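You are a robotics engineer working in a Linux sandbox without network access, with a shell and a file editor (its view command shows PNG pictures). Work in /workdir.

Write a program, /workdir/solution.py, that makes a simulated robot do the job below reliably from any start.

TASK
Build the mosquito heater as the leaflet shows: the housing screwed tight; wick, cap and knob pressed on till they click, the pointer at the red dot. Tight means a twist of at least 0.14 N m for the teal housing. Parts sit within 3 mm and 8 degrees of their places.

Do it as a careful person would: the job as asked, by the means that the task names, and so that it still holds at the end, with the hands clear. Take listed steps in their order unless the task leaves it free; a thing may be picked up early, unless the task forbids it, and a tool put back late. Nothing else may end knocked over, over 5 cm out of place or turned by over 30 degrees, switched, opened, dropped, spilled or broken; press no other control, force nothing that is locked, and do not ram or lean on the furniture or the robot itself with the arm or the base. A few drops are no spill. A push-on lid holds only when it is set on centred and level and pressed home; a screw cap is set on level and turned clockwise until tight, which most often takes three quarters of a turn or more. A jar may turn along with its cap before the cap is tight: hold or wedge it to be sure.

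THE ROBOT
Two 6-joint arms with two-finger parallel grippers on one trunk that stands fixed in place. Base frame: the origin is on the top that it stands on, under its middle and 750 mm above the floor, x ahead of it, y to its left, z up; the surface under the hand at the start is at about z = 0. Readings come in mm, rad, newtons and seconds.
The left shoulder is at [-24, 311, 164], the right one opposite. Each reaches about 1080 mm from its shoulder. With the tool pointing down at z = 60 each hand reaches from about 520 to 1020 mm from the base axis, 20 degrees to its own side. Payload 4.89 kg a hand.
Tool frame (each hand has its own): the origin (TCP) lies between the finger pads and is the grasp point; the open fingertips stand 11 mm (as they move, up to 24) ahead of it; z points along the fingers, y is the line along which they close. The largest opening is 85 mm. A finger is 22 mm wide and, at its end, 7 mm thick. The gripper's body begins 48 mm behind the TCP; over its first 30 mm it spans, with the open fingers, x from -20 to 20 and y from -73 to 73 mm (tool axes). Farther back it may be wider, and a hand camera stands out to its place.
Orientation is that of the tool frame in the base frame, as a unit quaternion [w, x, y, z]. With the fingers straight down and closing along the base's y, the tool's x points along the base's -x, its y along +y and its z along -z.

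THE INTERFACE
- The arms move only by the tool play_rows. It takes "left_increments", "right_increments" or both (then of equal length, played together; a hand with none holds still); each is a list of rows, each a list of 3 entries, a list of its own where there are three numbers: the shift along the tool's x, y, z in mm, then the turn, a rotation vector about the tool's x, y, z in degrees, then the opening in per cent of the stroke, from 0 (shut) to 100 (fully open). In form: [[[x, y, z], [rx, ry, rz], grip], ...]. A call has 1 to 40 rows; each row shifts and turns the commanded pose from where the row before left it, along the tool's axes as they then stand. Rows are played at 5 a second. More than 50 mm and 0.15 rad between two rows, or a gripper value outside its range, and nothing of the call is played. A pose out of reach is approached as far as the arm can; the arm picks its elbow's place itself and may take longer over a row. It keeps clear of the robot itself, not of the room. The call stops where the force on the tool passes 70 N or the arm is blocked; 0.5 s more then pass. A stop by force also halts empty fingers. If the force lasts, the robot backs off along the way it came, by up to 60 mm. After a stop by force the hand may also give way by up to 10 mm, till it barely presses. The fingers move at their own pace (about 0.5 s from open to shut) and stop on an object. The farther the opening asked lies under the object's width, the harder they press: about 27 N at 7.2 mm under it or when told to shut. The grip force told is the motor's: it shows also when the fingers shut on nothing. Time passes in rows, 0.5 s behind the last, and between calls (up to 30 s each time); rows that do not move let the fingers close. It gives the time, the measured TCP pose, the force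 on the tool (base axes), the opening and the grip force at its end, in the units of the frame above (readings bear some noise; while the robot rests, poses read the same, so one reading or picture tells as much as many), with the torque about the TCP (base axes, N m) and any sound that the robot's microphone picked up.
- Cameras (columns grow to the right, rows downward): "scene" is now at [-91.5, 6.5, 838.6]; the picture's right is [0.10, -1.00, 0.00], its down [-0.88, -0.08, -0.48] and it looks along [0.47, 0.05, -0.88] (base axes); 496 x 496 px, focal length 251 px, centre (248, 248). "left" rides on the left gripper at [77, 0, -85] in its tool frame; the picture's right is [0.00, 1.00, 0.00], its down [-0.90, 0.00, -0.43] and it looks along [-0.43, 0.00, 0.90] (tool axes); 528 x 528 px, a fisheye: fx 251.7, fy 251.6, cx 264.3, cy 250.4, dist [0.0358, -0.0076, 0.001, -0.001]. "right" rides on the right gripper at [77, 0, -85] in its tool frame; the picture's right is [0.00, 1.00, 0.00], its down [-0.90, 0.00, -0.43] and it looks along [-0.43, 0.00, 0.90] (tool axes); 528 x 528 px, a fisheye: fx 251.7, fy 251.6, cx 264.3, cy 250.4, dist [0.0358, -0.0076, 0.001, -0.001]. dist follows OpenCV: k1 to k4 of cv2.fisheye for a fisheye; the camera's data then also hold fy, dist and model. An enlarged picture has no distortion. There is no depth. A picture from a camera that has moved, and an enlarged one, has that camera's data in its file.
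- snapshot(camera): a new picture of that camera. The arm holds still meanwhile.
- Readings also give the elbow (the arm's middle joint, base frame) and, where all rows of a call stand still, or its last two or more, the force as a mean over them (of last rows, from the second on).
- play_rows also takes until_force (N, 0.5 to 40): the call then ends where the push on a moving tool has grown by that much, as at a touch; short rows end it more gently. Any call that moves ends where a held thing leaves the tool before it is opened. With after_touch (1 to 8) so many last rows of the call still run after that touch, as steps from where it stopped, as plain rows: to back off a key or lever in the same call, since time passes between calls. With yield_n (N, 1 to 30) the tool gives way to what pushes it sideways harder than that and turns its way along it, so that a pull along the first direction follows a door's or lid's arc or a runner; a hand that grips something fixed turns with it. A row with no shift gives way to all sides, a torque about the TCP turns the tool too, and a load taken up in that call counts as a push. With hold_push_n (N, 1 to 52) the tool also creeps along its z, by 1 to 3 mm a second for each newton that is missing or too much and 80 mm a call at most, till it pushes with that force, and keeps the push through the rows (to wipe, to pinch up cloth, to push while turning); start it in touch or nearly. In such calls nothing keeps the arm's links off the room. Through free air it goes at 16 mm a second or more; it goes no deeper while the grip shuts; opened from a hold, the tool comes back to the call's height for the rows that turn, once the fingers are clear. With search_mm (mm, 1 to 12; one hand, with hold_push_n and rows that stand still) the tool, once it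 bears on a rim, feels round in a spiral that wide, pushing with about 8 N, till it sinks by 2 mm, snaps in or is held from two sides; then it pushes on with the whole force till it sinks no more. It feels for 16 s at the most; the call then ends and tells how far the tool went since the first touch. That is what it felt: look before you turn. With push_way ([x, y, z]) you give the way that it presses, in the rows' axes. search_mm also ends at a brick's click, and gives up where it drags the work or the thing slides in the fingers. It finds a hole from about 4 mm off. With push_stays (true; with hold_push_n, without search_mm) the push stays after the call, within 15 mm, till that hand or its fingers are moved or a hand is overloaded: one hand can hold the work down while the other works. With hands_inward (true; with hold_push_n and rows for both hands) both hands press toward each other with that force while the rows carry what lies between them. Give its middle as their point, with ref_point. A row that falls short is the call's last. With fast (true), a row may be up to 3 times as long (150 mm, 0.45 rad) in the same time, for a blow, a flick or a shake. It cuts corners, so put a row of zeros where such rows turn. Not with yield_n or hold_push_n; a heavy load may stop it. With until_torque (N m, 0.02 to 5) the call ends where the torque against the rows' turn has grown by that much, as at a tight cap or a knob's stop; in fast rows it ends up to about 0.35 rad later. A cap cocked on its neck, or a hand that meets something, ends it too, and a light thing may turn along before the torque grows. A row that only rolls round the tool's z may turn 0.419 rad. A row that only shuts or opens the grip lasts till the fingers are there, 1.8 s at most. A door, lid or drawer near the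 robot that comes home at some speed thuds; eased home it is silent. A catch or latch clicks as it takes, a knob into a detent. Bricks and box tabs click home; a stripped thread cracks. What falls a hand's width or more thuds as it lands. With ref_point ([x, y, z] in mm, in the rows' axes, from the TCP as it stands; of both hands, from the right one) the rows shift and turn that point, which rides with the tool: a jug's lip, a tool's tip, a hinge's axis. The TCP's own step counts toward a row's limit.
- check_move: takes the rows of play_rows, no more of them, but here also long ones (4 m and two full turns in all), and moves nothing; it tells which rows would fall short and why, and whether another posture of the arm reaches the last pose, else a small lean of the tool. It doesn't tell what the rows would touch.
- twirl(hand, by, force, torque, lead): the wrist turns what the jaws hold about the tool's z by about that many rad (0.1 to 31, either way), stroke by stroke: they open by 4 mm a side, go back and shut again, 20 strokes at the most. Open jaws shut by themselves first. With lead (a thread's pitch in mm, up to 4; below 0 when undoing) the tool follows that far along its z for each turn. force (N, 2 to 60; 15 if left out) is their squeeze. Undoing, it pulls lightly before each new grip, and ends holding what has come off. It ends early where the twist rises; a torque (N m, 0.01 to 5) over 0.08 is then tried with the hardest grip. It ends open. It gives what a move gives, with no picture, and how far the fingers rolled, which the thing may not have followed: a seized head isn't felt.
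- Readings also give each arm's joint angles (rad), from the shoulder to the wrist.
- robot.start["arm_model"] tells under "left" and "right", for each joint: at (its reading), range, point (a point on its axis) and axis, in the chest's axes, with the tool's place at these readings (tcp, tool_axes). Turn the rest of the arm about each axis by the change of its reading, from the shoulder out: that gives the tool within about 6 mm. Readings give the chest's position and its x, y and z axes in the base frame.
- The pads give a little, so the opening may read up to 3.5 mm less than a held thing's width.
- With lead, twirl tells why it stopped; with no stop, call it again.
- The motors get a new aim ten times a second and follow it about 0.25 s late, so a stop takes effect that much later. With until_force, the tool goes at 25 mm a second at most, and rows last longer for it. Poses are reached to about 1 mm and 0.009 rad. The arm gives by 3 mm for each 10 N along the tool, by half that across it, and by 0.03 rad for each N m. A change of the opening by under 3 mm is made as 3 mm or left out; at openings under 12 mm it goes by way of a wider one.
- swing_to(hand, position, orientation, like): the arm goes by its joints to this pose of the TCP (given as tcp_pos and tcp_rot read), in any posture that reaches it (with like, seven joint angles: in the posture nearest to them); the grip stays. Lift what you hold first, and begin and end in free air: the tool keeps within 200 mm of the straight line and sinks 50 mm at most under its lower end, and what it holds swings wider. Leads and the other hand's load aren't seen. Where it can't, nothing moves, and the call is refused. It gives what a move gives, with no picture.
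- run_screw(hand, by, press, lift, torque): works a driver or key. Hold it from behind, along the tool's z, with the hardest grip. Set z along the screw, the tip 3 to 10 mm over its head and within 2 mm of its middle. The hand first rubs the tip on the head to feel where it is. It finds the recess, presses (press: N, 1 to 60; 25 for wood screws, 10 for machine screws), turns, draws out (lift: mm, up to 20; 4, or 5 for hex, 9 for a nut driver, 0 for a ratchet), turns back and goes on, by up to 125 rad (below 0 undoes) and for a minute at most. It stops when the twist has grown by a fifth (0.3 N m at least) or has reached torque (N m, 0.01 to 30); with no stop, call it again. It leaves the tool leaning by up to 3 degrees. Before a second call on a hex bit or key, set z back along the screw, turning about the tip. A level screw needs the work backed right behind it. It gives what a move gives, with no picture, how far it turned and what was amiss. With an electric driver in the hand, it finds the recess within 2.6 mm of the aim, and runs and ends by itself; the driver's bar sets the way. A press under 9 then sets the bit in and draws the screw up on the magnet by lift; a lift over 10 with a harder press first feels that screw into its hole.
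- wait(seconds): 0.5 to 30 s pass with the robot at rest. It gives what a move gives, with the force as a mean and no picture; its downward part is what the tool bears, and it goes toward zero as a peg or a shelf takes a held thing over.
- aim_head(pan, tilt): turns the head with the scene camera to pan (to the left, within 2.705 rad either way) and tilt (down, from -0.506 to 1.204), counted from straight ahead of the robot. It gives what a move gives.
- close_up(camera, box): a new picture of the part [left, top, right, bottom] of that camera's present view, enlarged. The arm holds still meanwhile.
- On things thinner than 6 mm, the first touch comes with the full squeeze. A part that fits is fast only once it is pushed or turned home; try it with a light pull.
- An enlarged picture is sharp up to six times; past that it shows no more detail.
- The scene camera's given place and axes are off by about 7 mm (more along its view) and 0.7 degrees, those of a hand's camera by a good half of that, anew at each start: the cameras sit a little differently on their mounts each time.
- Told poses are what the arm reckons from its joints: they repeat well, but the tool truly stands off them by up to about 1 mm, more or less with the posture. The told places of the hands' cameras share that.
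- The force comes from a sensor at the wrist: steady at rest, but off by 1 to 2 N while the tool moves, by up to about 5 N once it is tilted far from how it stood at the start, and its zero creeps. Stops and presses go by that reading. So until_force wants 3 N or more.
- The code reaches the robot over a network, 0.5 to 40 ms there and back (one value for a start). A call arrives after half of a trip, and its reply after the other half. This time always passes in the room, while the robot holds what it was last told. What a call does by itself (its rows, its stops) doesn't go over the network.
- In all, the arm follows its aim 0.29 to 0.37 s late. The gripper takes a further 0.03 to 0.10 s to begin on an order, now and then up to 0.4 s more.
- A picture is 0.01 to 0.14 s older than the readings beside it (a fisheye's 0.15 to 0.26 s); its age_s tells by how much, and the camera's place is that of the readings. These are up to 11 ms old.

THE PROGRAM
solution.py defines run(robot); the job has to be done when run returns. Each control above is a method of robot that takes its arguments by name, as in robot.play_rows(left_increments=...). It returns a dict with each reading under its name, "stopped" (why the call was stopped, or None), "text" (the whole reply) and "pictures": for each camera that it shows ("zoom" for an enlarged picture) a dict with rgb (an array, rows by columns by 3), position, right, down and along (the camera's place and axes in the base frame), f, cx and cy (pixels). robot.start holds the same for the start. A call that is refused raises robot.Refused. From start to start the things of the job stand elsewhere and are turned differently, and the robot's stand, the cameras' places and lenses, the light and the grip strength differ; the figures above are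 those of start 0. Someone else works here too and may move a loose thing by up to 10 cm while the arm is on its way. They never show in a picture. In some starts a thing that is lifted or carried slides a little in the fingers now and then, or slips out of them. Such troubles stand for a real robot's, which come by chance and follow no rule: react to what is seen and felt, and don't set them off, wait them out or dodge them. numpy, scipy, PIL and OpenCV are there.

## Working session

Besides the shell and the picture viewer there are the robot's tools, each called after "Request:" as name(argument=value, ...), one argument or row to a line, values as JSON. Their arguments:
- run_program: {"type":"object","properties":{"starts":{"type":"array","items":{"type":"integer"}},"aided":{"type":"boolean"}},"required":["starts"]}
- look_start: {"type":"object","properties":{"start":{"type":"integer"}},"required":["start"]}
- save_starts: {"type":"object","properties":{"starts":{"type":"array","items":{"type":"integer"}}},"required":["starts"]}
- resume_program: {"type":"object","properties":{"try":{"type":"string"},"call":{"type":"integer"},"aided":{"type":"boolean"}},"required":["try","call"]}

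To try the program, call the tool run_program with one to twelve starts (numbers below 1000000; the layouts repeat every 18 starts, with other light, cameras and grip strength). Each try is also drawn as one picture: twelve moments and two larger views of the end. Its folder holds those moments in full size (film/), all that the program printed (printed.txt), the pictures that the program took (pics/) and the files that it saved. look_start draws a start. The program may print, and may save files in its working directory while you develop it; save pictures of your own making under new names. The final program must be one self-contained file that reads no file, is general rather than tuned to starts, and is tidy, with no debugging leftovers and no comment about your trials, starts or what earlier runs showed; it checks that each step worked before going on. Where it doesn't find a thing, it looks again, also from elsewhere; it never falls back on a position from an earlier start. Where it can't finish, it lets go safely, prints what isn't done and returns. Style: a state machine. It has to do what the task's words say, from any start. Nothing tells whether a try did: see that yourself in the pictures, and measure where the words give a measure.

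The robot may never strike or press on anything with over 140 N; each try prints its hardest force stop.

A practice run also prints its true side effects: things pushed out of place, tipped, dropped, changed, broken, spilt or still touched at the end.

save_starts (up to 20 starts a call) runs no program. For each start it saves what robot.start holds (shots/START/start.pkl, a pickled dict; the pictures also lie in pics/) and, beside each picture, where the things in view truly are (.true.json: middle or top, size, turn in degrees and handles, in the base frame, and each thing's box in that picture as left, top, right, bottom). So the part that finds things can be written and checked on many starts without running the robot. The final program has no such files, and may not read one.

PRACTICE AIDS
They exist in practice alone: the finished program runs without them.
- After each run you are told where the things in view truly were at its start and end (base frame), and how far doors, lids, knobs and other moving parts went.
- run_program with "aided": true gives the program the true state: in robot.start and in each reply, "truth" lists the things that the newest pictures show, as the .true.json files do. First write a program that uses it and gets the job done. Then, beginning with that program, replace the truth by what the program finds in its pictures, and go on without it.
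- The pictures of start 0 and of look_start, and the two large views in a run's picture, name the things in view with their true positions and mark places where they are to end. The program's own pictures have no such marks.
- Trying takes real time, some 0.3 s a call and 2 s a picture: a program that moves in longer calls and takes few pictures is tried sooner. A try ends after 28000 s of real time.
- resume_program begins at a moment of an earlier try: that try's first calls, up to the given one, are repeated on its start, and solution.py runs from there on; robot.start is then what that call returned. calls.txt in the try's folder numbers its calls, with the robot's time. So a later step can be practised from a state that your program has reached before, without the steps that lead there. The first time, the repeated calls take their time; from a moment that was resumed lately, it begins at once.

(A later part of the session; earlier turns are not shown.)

```bash
cd /workdir && ls && wc -l src/* && cat src/c_arm.py
```

```text
cal0.py
cal15.pkl
calsim.py
caltest.py
dev.py
ed.py
final_v1.py
held_test.py
knobset.py
ktest.py
lg.sh
lg2.sh
lg3.sh
lib0.py
main.py
mc.py
mk.sh
mkdrop.py
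mos.py
off.py
pics
prof.py
refine.py
replay.py
runs
sheet.py
shots
show.py
solution.py
src
src_old
src_v1
src_v2
start0
tab.py
tight.py
v15.pkl
vt.py
  213 src/a_model.py
  433 src/b_vision.py
  297 src/c_arm.py
  289 src/d_scene.py
  660 src/e_job.py
   93 src/z_debug.py
 1985 total


# ---------------------------------------------------------------- the arms
# A stance is (x, y, z, yaw, pitch) of the tool. Yaw is the heading of the
# camera's side; a positive pitch leans the wrist toward that side.

STROKE = 85.0
SPARE = 14.0    # the fingers open so much wider than a part
PAD_HALF, PAD_LENGTH = 11.0, 37.5
FINGERS_DOWN = np.diag([1.0, -1.0, -1.0])
UP, YAW = np.eye(5)[2:4]


def tool_pose(stance):
    stance = np.asarray(stance, float)
    flat = stance.reshape(-1, 5)
    frames = pose(flat[:, :3], about(Z, flat[:, 3]) @ about(Y, flat[:, 4]) @ FINGERS_DOWN)
    return frames.reshape(stance.shape[:-1] + (4, 4))


def stances_for(point, targets, yaws, pitches):
    """Stances that bring a point of the tool's frame to the targets."""
    stances = np.stack(np.broadcast_arrays(*np.transpose(targets), yaws, pitches), -1).astype(float)
    stances[..., :3] -= tool_pose(stances)[..., :3, :3] @ point
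    return stances


def between(stances, step, turn=7.5):
    """Stances along a route, at most one step and one turn apart, without the first."""
    out = []
    for a, b in zip(stances, stances[1:]):
        gap = np.subtract(b, a)
        count = int(max(np.linalg.norm(gap[:3]) / step, np.linalg.norm(gap[3:]) / turn)) + 1
        out.extend(np.linspace(a, b, count + 1)[1:])
    return np.array(out)


def alike(stances, stance, pitch_apart):
    return (np.abs(stances - stance) < (45, 45, 45, 40, pitch_apart)).all(-1)


def tip_reach(opening):
    """How far the fingertips stand ahead of the TCP; the fingers swing on links."""
    return np.sqrt(57.15 ** 2 - (opening / 2 - 5.4) ** 2) - 32.7


def pad_middle(opening):
    return (tip_reach(opening) - PAD_HALF) * Z


def pad_reach(angle):
    """How far a pad's rounded end reaches from its middle, at an angle to the finger."""
    return 4 + 7 * (abs(np.cos(np.radians(angle))) + abs(np.sin(np.radians(angle))))


def righting_pitch(held):
    """The tool's pitch at which a held part is upright."""
    return float(np.degrees(np.arctan2(-held[0, 2], -held[2, 2])))


def by_ends(held):
    """Whether a part is held with its axis from pad to pad."""
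    return abs(held[1, 2]) > 0.7


def width_held(part, held):
    return part.shape.height if by_ends(held) else part.width


def hand_balls(opening):
    """The gripper, its camera and the wrist as balls (x, y, z, radius) in the tool frame."""
    tip, inner = tip_reach(opening), opening / 2
    finger = [(x, inner + 3.5, tip - z, 3.5) for x in (-7.5, 0, 7.5) for z in (3.5, 10, 18, 26, 34)]
    finger += [(x, inner + 9, tip - z, 5) for x in (-5, 5) for z in (11, 20, 30)]
    finger += [(x, inner + 14, tip - 41, 7) for x in (-7, 7)]
    low, high = np.array([inner + 25, tip - 50]), np.array([55.5 + 0.75 * opening ** 0.5, -63 - opening / 3.6])
    finger += [(x, *(low + t * (high - low)), 7) for x in (-8, 0, 8) for t in np.linspace(0, 1, 6)]
    finger += [(x, inner + 7, tip - 44, 7) for x in (-13, 13)]
    body = [(0, y, -68, 21) for y in (-22, 0, 22)] + [(0, 0, z, 41) for z in range(-120, -200, -18)]
    body += [(0, 0, z, 47) for z in (-205, -230, -255)]
    body += [(80, 0, -97, 21), (56, 0, -110, 14), (-40, -8, -100, 23), (-40, 8, -100, 23)]
    return np.array(finger + [(x, -y, z, r) for x, y, z, r in finger] + body, float)


def working_hand(width, spare=SPARE):
    """The hand's balls both open round a part and shut on it."""
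    return np.unique(np.vstack([hand_balls(min(width + spare, STROKE)), hand_balls(width)]), axis=0)


def part_balls(part, frame):
    """A part as balls of no radius."""
    return np.pad(to_world(frame, part.shape.skin()), ((0, 0), (0, 1)))


class Arm:
    SHOULDER_HEIGHT, UPPER_ARM, FOREARM = 164.0, 425.0, 392.0
    WRIST, WRIST_LINK, WRIST_OFFSET = 242.0, 100.0, 134.0
    GIVE = 0.3      # mm for each newton along the tool
    NEAREST = 245.0     # that the wrist can come to the arm's base

    def __init__(self, robot, name, readings):
        self.robot, self.name, self.readings = robot, name, readings
        self.side = 1 if name == "left" else -1
        self.base = np.array(robot.start["arm_model"][name]["point"][0][:2])
        self.yard = np.r_[self.base + (365, 50 * self.side), 0]     # where it has room to take a part anew
        self.bias = np.zeros(3)                         # of the told position, against the camera's
        self.aim, self.aim_known = self.frame, True     # the pose that the rows have asked for
        self.opening = min(self.width, STROKE)
        self.lens = robot.start["pictures"][name]
        self.camera = np.linalg.inv(self.frame) @ View(self.lens, pose()).told
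        self.mount, self.calibrated = pose(), False
        self.clicked = False

    def read(self, what):
        return np.array(self.readings[f"{self.name}_{what}"], float)

    @property
    def frame(self):
        turn = Rotation.from_quat(np.roll(self.read("tcp_rot"), -1))
        return pose(self.read("tcp_pos") + self.bias, turn.as_matrix())

    @property
    def width(self):
        return float(self.read("grip_width"))

    @property
    def twist(self):
        """Torque against a clockwise turn."""
        return float(self.read("ft_torque")[2])

    @property
    def stance(self):
        frame = self.aim
        pitch = np.degrees(np.arctan2(-frame[2, 0], -frame[2, 2]))
        return self.unwound(np.array([*frame[:3, 3], heading(frame[:3, 1]) + 90, pitch]))

    def wrist(self, stances):
        return point_of(tool_pose(stances), -self.WRIST * Z)

    def bearing(self, stances):
        """Heading of the plane in which the arm bends."""
        out = self.wrist(stances)[..., :2] - self.base
        sine = np.minimum(self.WRIST_OFFSET / np.linalg.norm(out, axis=-1), 1)
        return np.degrees(np.arctan2(out[..., 1], out[..., 0]) + self.side * np.arcsin(sine))

    def roll(self, stances):
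        """Roughly the last joint's angle from the middle of its range."""
        return stances[..., 3] - self.bearing(stances) - 180 * self.side

    def unwound(self, stances):
        """The same poses with the yaw that the last joint can reach."""
        roll = self.roll(stances)
        return stances + np.multiply.outer(wrapped(roll) - roll, YAW)

    def might_reach(self, stances):
        return (np.abs(self.roll(stances)) < 165) & (apart(self.wrist(stances), self.base) > self.NEAREST)

    def balls(self, stances, carried):
        """Centres and radii of the balls that ride on the tool, and of those on wrist and forearm."""
        frames, plane = tool_pose(stances), about(Z, self.bearing(stances))
        ahead, normal = plane[..., 0], plane[..., 1]
        joint = self.wrist(stances) + self.WRIST_LINK * unit(np.cross(normal, frames[..., :3, 2]))
        links = [joint + self.side * t * normal for t in (-15, 30, 80, self.WRIST_OFFSET)]
        out, up = apart(links[-1], self.base), links[-1][..., 2] - self.SHOULDER_HEIGHT
        span = np.hypot(out, up)
        cosine = (self.FOREARM ** 2 + span ** 2 - self.UPPER_ARM ** 2) / (2 * self.FOREARM * span)
        slope = (np.arccos(np.clip(cosine, -1, 1)) - np.arctan2(up, out))[..., None]
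        links += [links[-1] + t * (np.sin(slope) * Z - np.cos(slope) * ahead) for t in (55, 110, 165, 220)]
        return (np.concatenate([to_world(frames, carried[:, :3]), np.stack(links, -2)], -2),
                np.concatenate([carried[:, 3], [50] * len(links)]))

    def _rows(self, frames):
        steps = np.linalg.inv(np.concatenate([self.aim[None], frames[:-1]])) @ frames
        turns = Rotation.from_matrix(steps[:, :3, :3]).as_rotvec(degrees=True)
        return {f"{self.name}_increments": [[step[:3, 3].tolist(), turn.tolist(), 100 * self.opening / STROKE]
                                            for step, turn in zip(steps, turns)]}

    def reaches(self, route):
        """Whether the arm can follow the route without meeting the robot or a joint's end."""
        for coarse in (1, 2, 4):
            stances = between([self.stance, *route], 90 * coarse, 30 * coarse)
            if len(stances) <= 40:
                break
        return "fall short" not in self.robot.check_move(**self._rows(tool_pose(stances)))["text"]

    def play(self, frames, **options):
        """Pass through the poses. Returns why the arm stopped early, or None."""
        for first in range(0, len(frames), 40):
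            batch = frames[first:first + 40]
            reply = self.robot.play_rows(**self._rows(batch), **options)
            self.readings.update(reply)
            self._track(batch[-1], reply["stopped"] or "search_mm" in options, "hold_push_n" in options)
            self.clicked |= any("heard" in line and ("snap" in line or "click" in line)
                                for line in reply["text"].splitlines())
            if reply["stopped"]:
                return reply["stopped"]
        return None

    def _track(self, goal, diverted, pushed):
        """Update the aim. The joints stick a little, so one reading corrects it only in part."""
        actual, force = self.frame, self.read("ft_force")
        loaded = np.linalg.norm(force) > 7
        if pushed:
            self.aim = actual if diverted else shifted(goal, (actual - goal)[2, 3] * Z)
            self.aim, self.aim_known = shifted(self.aim, -self.GIVE * force[2] * Z), False
        elif diverted or np.linalg.norm((goal - actual)[:3, 3]) > (12 if loaded else 4):
            self.aim, self.aim_known = actual, False
        elif loaded:
            self.aim = goal
        else:
            travel = np.linalg.norm((goal - self.aim)[:3, 3])
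            share = min(0.1 + np.sqrt(travel) / 25, 0.8) if self.aim_known else 1.0
            error = Rotation.from_matrix(actual[:3, :3] @ goal[:3, :3].T).as_rotvec()
            turn = Rotation.from_rotvec(error * (share / 2 if self.aim_known else 1)).as_matrix()
            self.aim = pose(goal[:3, 3] + share * (actual - goal)[:3, 3], turn @ goal[:3, :3])
            self.aim_known = True

    def move(self, *route, step=30, turn=7.5, **options):
        """Follow a route and come to rest at its end. A sideways lean, left by a stop, is taken out first."""
        level = tool_pose(self.stance)
        skew = Rotation.from_matrix(level[:3, :3].T @ self.aim[:3, :3]).as_rotvec(degrees=True)
        righting = [level @ pose(turn=about(unit(skew), angle)) for angle in np.arange(0, np.linalg.norm(skew) - 1, 5)]
        stances = between([self.stance, *route, route[-1], route[-1]], step, turn)
        return self.play(np.array([*righting[::-1], *tool_pose(stances)]), **options)

    def stay(self, rows, **options):
        return self.play(np.array([self.aim] * rows), **options)

    def grip(self, opening):
        self.opening = float(np.clip(opening, 0, STROKE))
        self.stay(3)

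    def press(self, force, **options):
        """Push straight down."""
        self.stay(4, hold_push_n=force, push_way=(-self.aim[2, :3]).tolist(), **options)

    def ease(self):
        """Take back a downward push."""
        slack = (self.frame - self.aim)[2, 3]
        if slack > 0.8:
            self.move(self.stance + slack * UP)

    def look(self, point, radius):
        """An enlarged picture of what lies within a radius of a point."""
        lens, size = self.lens, self.lens["rgb"].shape[0]
        ray = to_local(self.frame @ self.camera @ self.mount, point)
        angle = np.arctan2(np.hypot(*ray[:2]), ray[2])
        angle *= 1 + sum(k * angle ** (2 * i + 2) for i, k in enumerate(lens["dist"]))
        half = int(np.clip(lens["f"] * np.arctan(radius / np.linalg.norm(ray)), size / 12, size / 3.4))
        middle = np.array([lens["cx"], lens["cy"]]) + lens["f"] * angle * unit(ray[:2])
        u, v = (int(c) for c in np.clip(middle, half, size - half))
        reply = self.robot.close_up(camera=self.name, box=[u - half, v - half, u + half, v + half])
        return View(reply["pictures"]["zoom"], self.mount)

    def tool_in(self, view):
        """The tool's pose when a picture was taken."""
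        return view.told @ np.linalg.inv(self.camera)

    def block_fingers(self, view, front_only=False):
        """Leave the fingers out of a picture; only their front half can hide a gripped part."""
        inner, tip, tool = self.width / 2, tip_reach(self.width), self.tool_in(view)
        depth = np.array([-0.1 if front_only else -1, 1])
        for side in (-1, 1):
            view.block(to_world(tool, grid(12 * depth, side * np.array([inner - 0.7, inner + 13]),
                                           [tip + 0.5, tip - PAD_LENGTH])))
            view.block(to_world(tool, grid(19 * depth, side * np.array([inner, inner + 33]),
                                           [tip - PAD_LENGTH, tip - 60])))

    def calibrate(self, sights):
        """Take the errors of camera mount and position reading from (tool pose, view, fit) of the foot.

        Returns the foot's pose, or None where the sights don't agree on one.
        """
        level, first = Freedom((X, Y), (Z,)), sights[0][2].frame

        def unpack(x):
            return (pose(x[:3], Rotation.from_rotvec(x[3:6], degrees=True).as_matrix()),
                    level.vary(shifted(first, -first[2, 3] * Z), x[6:])[0])

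        def misses(x):
            mount, foot = unpack(x)
            for _, view, _ in sights:
                view.mount = mount
            return [fit.misses(view, foot) / view.scale(foot[:3, 3]) for _, view, fit in sights]

        best = least_squares(lambda x: np.concatenate([*misses(x), x[:3] / 100, x[3:6] / 2]),
                             np.zeros(9), loss="soft_l1", f_scale=0.3).x
        if max(np.median(np.abs(miss)) for miss in misses(best)) > 0.45:
            return None
        self.mount, foot = unpack(best)
        offsets = np.linalg.lstsq(np.vstack([np.column_stack([tool[:3, :3], X, Y]) for tool, _, _ in sights]),
                                  np.concatenate([(view.told - tool)[:3, 3] for tool, view, _ in sights]),
                                  rcond=None)[0]
        turn = Rotation.from_matrix([tool[:3, :3].T @ view.told[:3, :3] for tool, view, _ in sights]).mean()
        self.camera, self.bias = pose(offsets[:3], turn.as_matrix()), np.append(offsets[3:], 0)
        self.aim, self.calibrated = shifted(self.aim, self.bias), True
        return foot
```

```bash
cd /workdir && cat src/d_scene.py
```

```text
# ------------------------------------------------- what stands on the table

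@dataclass
class Block:
    frame: np.ndarray
    half: tuple

    def distance(self, points):
        over = np.abs(to_local(self.frame, points)) - self.half
        return np.linalg.norm(np.maximum(over, 0), axis=-1) + np.minimum(over.max(-1), 0)


@dataclass
class Post:
    frame: np.ndarray
    radius: float
    low: float
    high: float

    def distance(self, points):
        local = to_local(self.frame, points)
        out = np.hypot(local[..., 0], local[..., 1]) - self.radius
        up = np.maximum(self.low - local[..., 2], local[..., 2] - self.high)
        return np.hypot(np.maximum(out, 0), np.maximum(up, 0)) + np.minimum(np.maximum(out, up), 0)


def posts(shape, frame):
    return [Post(frame, outer + 1, low, high) for _, outer, low, high in shape.tubes]


def gaps(obstacles, centres, radii=0):
    """The least gap between sets of balls and each obstacle, which is a list of solids."""
    return np.stack([np.min([(solid.distance(centres) - radii).min(-1) for solid in obstacle], 0)
                     for obstacle in obstacles], -1)


def crowding(gap):
    """A cost that grows as the gaps to the obstacles narrow."""
    costs = np.maximum(15 - gap, 0) ** 2 + 200 * np.maximum(2 - gap, 0)
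    return np.where(gap.min(-1) < 0.5, np.inf, costs.sum(-1))


ELBOW_ROOM = 64.0   # wanted around the heater's axis
MAX_SHIFT = 36.0    # of the foot, to get that room


class Scene:
    """Where things were last seen."""

    def __init__(self, arms):
        mast = [Post(pose(), 58, 0, 46), Post(pose(), 50, 0, 88), Block(pose((-30, 0, 97.5)), (102, 27, 10)),
                Block(pose((-11, 0, 100), about(Y, -13)), (26, 19, 800))]
        self.robot_body = [mast] + [[Post(pose((*arm.base, 0)), 80, 0, 235)] for arm in arms]
        self.leaflet = self.foot = None
        self.trays = {}         # by side
        self.holders = {}       # the wick's holder, in the frame of the tray on that side
        self.loose = {}         # by part
        self.built = []
        self.mishaps = []       # stances in which the work on the present part went wrong

    def heater(self):
        """The foot's shape with the parts that are built on its collar."""
        shape = FOOT
        for part in self.built:
            if part is not KNOB:
                shape = shape.stacked(part.shape, part.seat)
        return shape

    def seat(self, part, height):
        """A part's pose over its place on the heater; for the knob, x points at the red dot."""
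        return self.foot @ pose((SHAFT[0] if part is KNOB else 0, 0, height), about(Z, heading(RED_DOT - SHAFT)))

    def sits(self, part, frame, height, turn=7):
        """Whether a part is upright on its place, no higher than so; the knob also turned by no more than so."""
        local = np.linalg.inv(self.seat(part, 0)) @ frame
        return (apart(local[:3, 3], 0 * X) < 4 and lean(local) < 6 and part.seat - 8 < local[2, 3] < height
                and (part is not KNOB or abs(heading(local[:3, 0])) < turn))

    def repeats(self, stances):
        """How often the work went wrong in about these stances."""
        return sum(alike(stances, mishap, 20) for mishap in self.mishaps)

    def obstacles(self, without=None):
        """Lists of solids; the first is the ground that the parts rest on."""
        found = [[Block(pose((0, 0, -50)), (2000, 2000, 50))], *self.robot_body]
        if self.leaflet is not None:
            found.append([Block(self.leaflet @ pose(turn=LEAFLET_LEAN) @ pose(100 * X),
                                (103, LEAFLET_HALF + 15, LEAFLET_LENGTH + 3))])
        for side, tray in self.trays.items():
            found[0].append(Block(tray, (TRAY_HALF, TRAY_HALF, TRAY_FLOOR)))
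            found.append([Block(tray @ pose(t @ (TRAY_HALF - 2, 0, 0), t), (3, TRAY_HALF, TRAY_RIM))
                          for t in about(Z, [0, 90, 180, 270])])
            if side in self.holders:
                found.append([Post(tray @ self.holders[side], HOLDER_RADIUS, 0, HOLDER_TOP)])
        if self.foot is not None and without is not COLLAR:
            found.append([Block(self.foot @ pose(FOOT_MIDDLE), FOOT_HALF + (1, 1, 0)),
                          *posts(self.heater(), self.foot)])
        return found + [posts(part.shape, frame) for part, frame in self.loose.items() if part is not without]

    def way_to_room(self):
        """The short shift of the foot that best lets the fingers circle the housing."""
        shifts, obstacles = places_near(0 * X, MAX_SHIFT, 4), self.obstacles(without=COLLAR)[1:]
        axis = to_world(self.foot, grid([0], [0], HOUSING.seat + HOUSING.tips + np.array([0, 30])))
        sole = to_world(self.foot, FOOT_MIDDLE + FOOT_HALF * grid(*[np.linspace(-1, 1, 9)] * 2, [-0.5]))
        room, clearance = (gaps(obstacles, points + shifts[:, None]).min(1) for points in (axis, sole))
        costs = apart(shifts, 0 * X) + 3 * np.maximum(ELBOW_ROOM - room, 0) + 50 * np.maximum(5 - clearance, 0)
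        return shifts[costs.argmin()]

    def surface(self, places):
        """The places raised onto the tray or the heater where one stands there."""
        places = places * (1, 1, 0)
        for tray in self.trays.values():
            places[np.abs(to_local(tray, places)[:, :2]).max(1) < TRAY_HALF, 2] = TRAY_FLOOR
        on_foot = to_local(self.foot, places)
        places[(np.abs(on_foot - FOOT_MIDDLE) < FOOT_HALF)[:, :2].all(1), 2] = DECK
        if HOUSING in self.built:
            places[apart(on_foot, 0 * X) < HOUSING.shape.radius, 2] = RING.seat
        return places

    def settled(self, part, frame, eye):
        """A lying part's pose, moved onto the ground along the line of sight, where a picture tells least."""
        skin, ray = to_world(frame, part.shape.skin()), point_of(frame, part.shape.middle) - eye
        gap = (skin - self.surface(skin))[skin[:, 2].argmin(), 2]
        doubtful = 20 < lean(frame) < 160 and abs(gap) < 1 + 0.02 * np.linalg.norm(ray)
        return shifted(frame, -gap * ray / ray[2]) if doubtful else frame

    def open_places(self, middle, radius, step):
        """Places around a middle where a loose part can lie."""
        places = self.surface(places_near(middle, radius, step))
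        free = gaps(self.robot_body, places[:, None] + Z).min(1) > 3
        if self.leaflet is not None:
            x, y, _ = to_local(self.leaflet, places).T
            free &= (x < -3) | (np.abs(y) > LEAFLET_HALF + np.minimum(x, 70))
        return places[free]

    def note(self, part, frame):
        """Remember a loose part; an upright wick tells where its holder is."""
        self.loose[part] = frame
        for side, tray in self.trays.items():
            place = to_local(tray, frame[:3, 3])
            if part is WICK and lean(frame) < 10 and np.abs(place[:2]).max() < TRAY_HALF:
                self.holders[side] = pose(place * (1, 1, 0))


# ------------------------------------------------------ choosing stances

MAX_PITCH = 62.0
SEEING_PITCH = (-35.0, 46.0)    # beyond these the hand hides the heater from its camera
ANY_PITCH, ASIDE = np.arange(-45, 46, 15), (0, -6, 6)
MAKESHIFT_COST, REGRASP_COST = 300.0, 1500.0


class Planner:
    """Stances, with their costs, in which one arm can take or leave one part."""

    def __init__(self, scene, arm, part):
        self.scene, self.arm, self.part = scene, arm, part
        self.obstacles = scene.obstacles(without=part)
        self.hand, self.skin = working_hand(part.width), part.shape.skin()

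    def costs(self, stances, hand=None):
        """For coming down into each stance and working the fingers there."""
        hand = self.hand if hand is None else hand
        gap = np.min([gaps(self.obstacles, *self.arm.balls(stances + z * UP, hand)) for z in (0, 12, 28, 50)], 0)
        yaw, pitch = np.abs(stances[:, 3:].T)
        costs = crowding(gap) + 0.1 * yaw + 3 * pitch + 0.05 * pitch ** 2 + 80 * self.scene.repeats(stances)
        return np.where(self.arm.might_reach(stances), costs, np.inf)

    def over_seat(self, held, yaws, height):
        """Stances that hold the part upright over its place. The knob's pointer sets the yaw itself."""
        seat, pitch = self.scene.seat(self.part, height), righting_pitch(held)
        if self.part is KNOB:
            pointer = (tool_pose((0, 0, 0, 0, pitch)) @ held)[:3, 0]
            yaws = np.full(np.shape(yaws), heading(seat[:3, 0]) - heading(pointer))
        return self.arm.unwound(stances_for(held[:3, 3], seat[:3, 3], yaws, pitch))

    def blinded(self, stances, held):
        """Whether the heater stands between the camera and the held knob."""
        tools = np.linalg.inv(self.scene.foot) @ tool_pose(stances)
        eyes = (tools @ self.arm.camera @ self.arm.mount)[..., None, :3, 3]
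        skin = to_world(tools @ held, 1.2 * self.skin)
        return (self.part is KNOB) & hidden_by(self.scene.heater().tubes, skin, eyes).any(-1)

    def placings(self, held):
        stances = self.over_seat(held, np.arange(0, 360, 360 if self.part is KNOB else 15), self.part.rest + 2)
        pitch = righting_pitch(held)
        least, most = (-25, 25) if self.part is KNOB else SEEING_PITCH
        steepness = 5 * max(pitch - 20, 0) if least < pitch < most and not by_ends(held) else np.inf
        return stances, self.costs(stances) + steepness + 200 * self.blinded(stances, held)

    def grasp_stance(self, frame, width, yaw, pitch, pad, aside=0, ground_gap=2):
        """The stance with the pads at a point, or over it where the ground is in the way."""
        lowest = to_world(frame, self.skin)[:, 2].min() + ground_gap + pad_reach(pitch)
        pad = pad + max(lowest - pad[2], 0) * Z + about(Z, yaw) @ (aside * X)
        return stances_for(pad_middle(width), pad, yaw, pitch)

    def deepest_hold(self, frame, yaw, pitch):
        """The point for the pads that is as far down the part as its place on the heater allows."""
        slant = righting_pitch(np.linalg.inv(tool_pose((0, 0, 0, yaw, pitch))) @ frame)
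        depth = self.part.tips + pad_reach(slant)
        return point_of(frame, (self.part.shape.height - depth if abs(slant) > 110 else depth) * Z)

    def firm_grasps(self, frame):
        if lean(frame) < 20:
            angles = grid(np.arange(0, 360, 15), [0, -8, 8, -16, 16])
        elif lean(frame) < 160:
            angles = grid(heading(frame[:3, 2]) + np.array([0, 180]), np.arange(-60, 61, 7.5))
        else:
            angles = grid(np.arange(0, 360, 15), [0, -32, 32, -45, 45])
        return self.arm.unwound(np.array([
            self.grasp_stance(frame, self.part.width, *angle, self.deepest_hold(frame, *angle))
            for angle in angles]))

    def shallow_grasps(self, frame):
        """With the fingertips or a corner of the pads, anywhere along the part."""
        width, tubes = self.part.width, self.part.shape.tubes
        if 20 < lean(frame) < 160:
            points = [point_of(frame, z * Z) for _, outer, low, high in tubes if abs(2 * outer - width) < 1
                      for z in np.linspace(low, high, 4)
                      if not any(tube[1] > outer + 1 and tube[2] - 14 < z < tube[3] + 14 for tube in tubes)]
            holds = [(*angle, point, 0, np.clip(width / 2 - 3, 2, 8)) for point in points
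                     for angle in grid(heading(frame[:3, 2]) + np.array([0, 180]), ANY_PITCH)]
        else:
            holds = [(*angle, self.deepest_hold(frame, *angle), aside, 8)
                     for *angle, aside in grid(np.arange(0, 360, 10), ANY_PITCH, ASIDE)]
        return self.arm.unwound(np.array([self.grasp_stance(frame, width, *hold) for hold in holds]))

    def end_grasps(self, frame):
        """With a pad on each end of a lying part."""
        shape = self.part.shape
        holds = [(*angle, point_of(frame, shape.middle) - (shape.radius - 4) * tool_pose((0, 0, 0, *angle))[:3, 2],
                  aside) for *angle, aside in grid(heading(frame[:3, 2]) + np.array([90, 270]), ANY_PITCH, ASIDE)]
        return self.arm.unwound(np.array([self.grasp_stance(frame, shape.height, *hold) for hold in holds]))

    def grasps(self, frame, makeshifts):
        """Kinds of grasp as (opening, stances, costs), the cheapest first.

        The makeshifts get a part out of a tight spot. The costs include what is
        needed after the grasp: a placing, or setting down and turning over.
        """
        part, placings, set_downs, plans = self.part, {}, {}, []
        kinds = [(self.firm_grasps(frame), part.width, SPARE, 0)]
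        if makeshifts:
            kinds.append((self.shallow_grasps(frame), part.width, SPARE / 2, MAKESHIFT_COST))
        if makeshifts and abs(lean(frame) - LYING) < 12:
            kinds.append((self.end_grasps(frame), part.shape.height, SPARE / 2, 2 * MAKESHIFT_COST))
        for stances, width, spare, handicap in kinds:
            costs = self.costs(stances, working_hand(width, spare)) + handicap
            for i in np.flatnonzero(np.isfinite(costs)):
                held = np.linalg.inv(tool_pose(stances[i])) @ frame
                slant = None if by_ends(held) else round(righting_pitch(held) / 4)
                hold = slant, to_local(held, pad_middle(width))[2] // 4, part is KNOB and stances[i, 3]
                if hold not in placings:
                    placings[hold] = self.placings(held)[1].min()
                if np.isinf(placings[hold]) and slant not in set_downs:
                    set_downs[slant] = self.set_downs(held, self.arm.yard)[1].min(initial=6 * REGRASP_COST)
                costs[i] += min(placings[hold], set_downs.get(slant, np.inf))
            if np.isfinite(costs).any():
                plans.append((width + spare, stances, costs))
        return sorted(plans, key=lambda plan: plan[2].min())

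    def set_downs(self, held, spot):
        """Stances that leave the part just over a spot: as near upright as can be, and handy for the next grasp."""
        part, shape, slant = self.part, self.part.shape, righting_pitch(held)
        load, hand = part_balls(part, held), working_hand(width_held(part, held))
        options = [(np.zeros((0, 5)), [])]
        for way in (LYING,) if part is WICK or by_ends(held) else shape.ways:
            pitch = 0 if by_ends(held) else slant - np.copysign(way, slant)
            if abs(pitch) > MAX_PITCH:
                continue
            stances = self.arm.unwound(stances_for(point_of(held, shape.middle), spot, np.arange(0, 360, 15), pitch))
            centres, radii = self.arm.balls(stances[:1], np.vstack([load, hand]))
            stances += (3 - (centres[..., 2] - radii).min()) * UP
            frames = tool_pose(stances) @ held
            fall = to_world(frames[0], self.skin)[:, 2].min()
            costs = self.costs(stances, hand) + REGRASP_COST * (1 + (way / 90) ** 2 + fall / 20)
            if way == LYING:
                pads = point_of(frames, (part.tips + PAD_HALF) * Z) * (1, 1, 0) + 30 * Z
                next_grasps = stances_for(pad_middle(part.width), pads, heading(-frames[:, :3, 2]), -48)
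                costs += np.minimum(self.costs(self.arm.unwound(next_grasps)), REGRASP_COST)
            options.append((stances, costs))
        return tuple(np.concatenate(column) for column in zip(*options))

    def lift(self, frame):
        """How far the part must rise to be clear of what it stands in."""
        skin = to_world(frame, self.skin)
        return next((z for z in range(20, 120, 10) if gaps(self.obstacles, skin + z * Z).min() > 6), 20)
```

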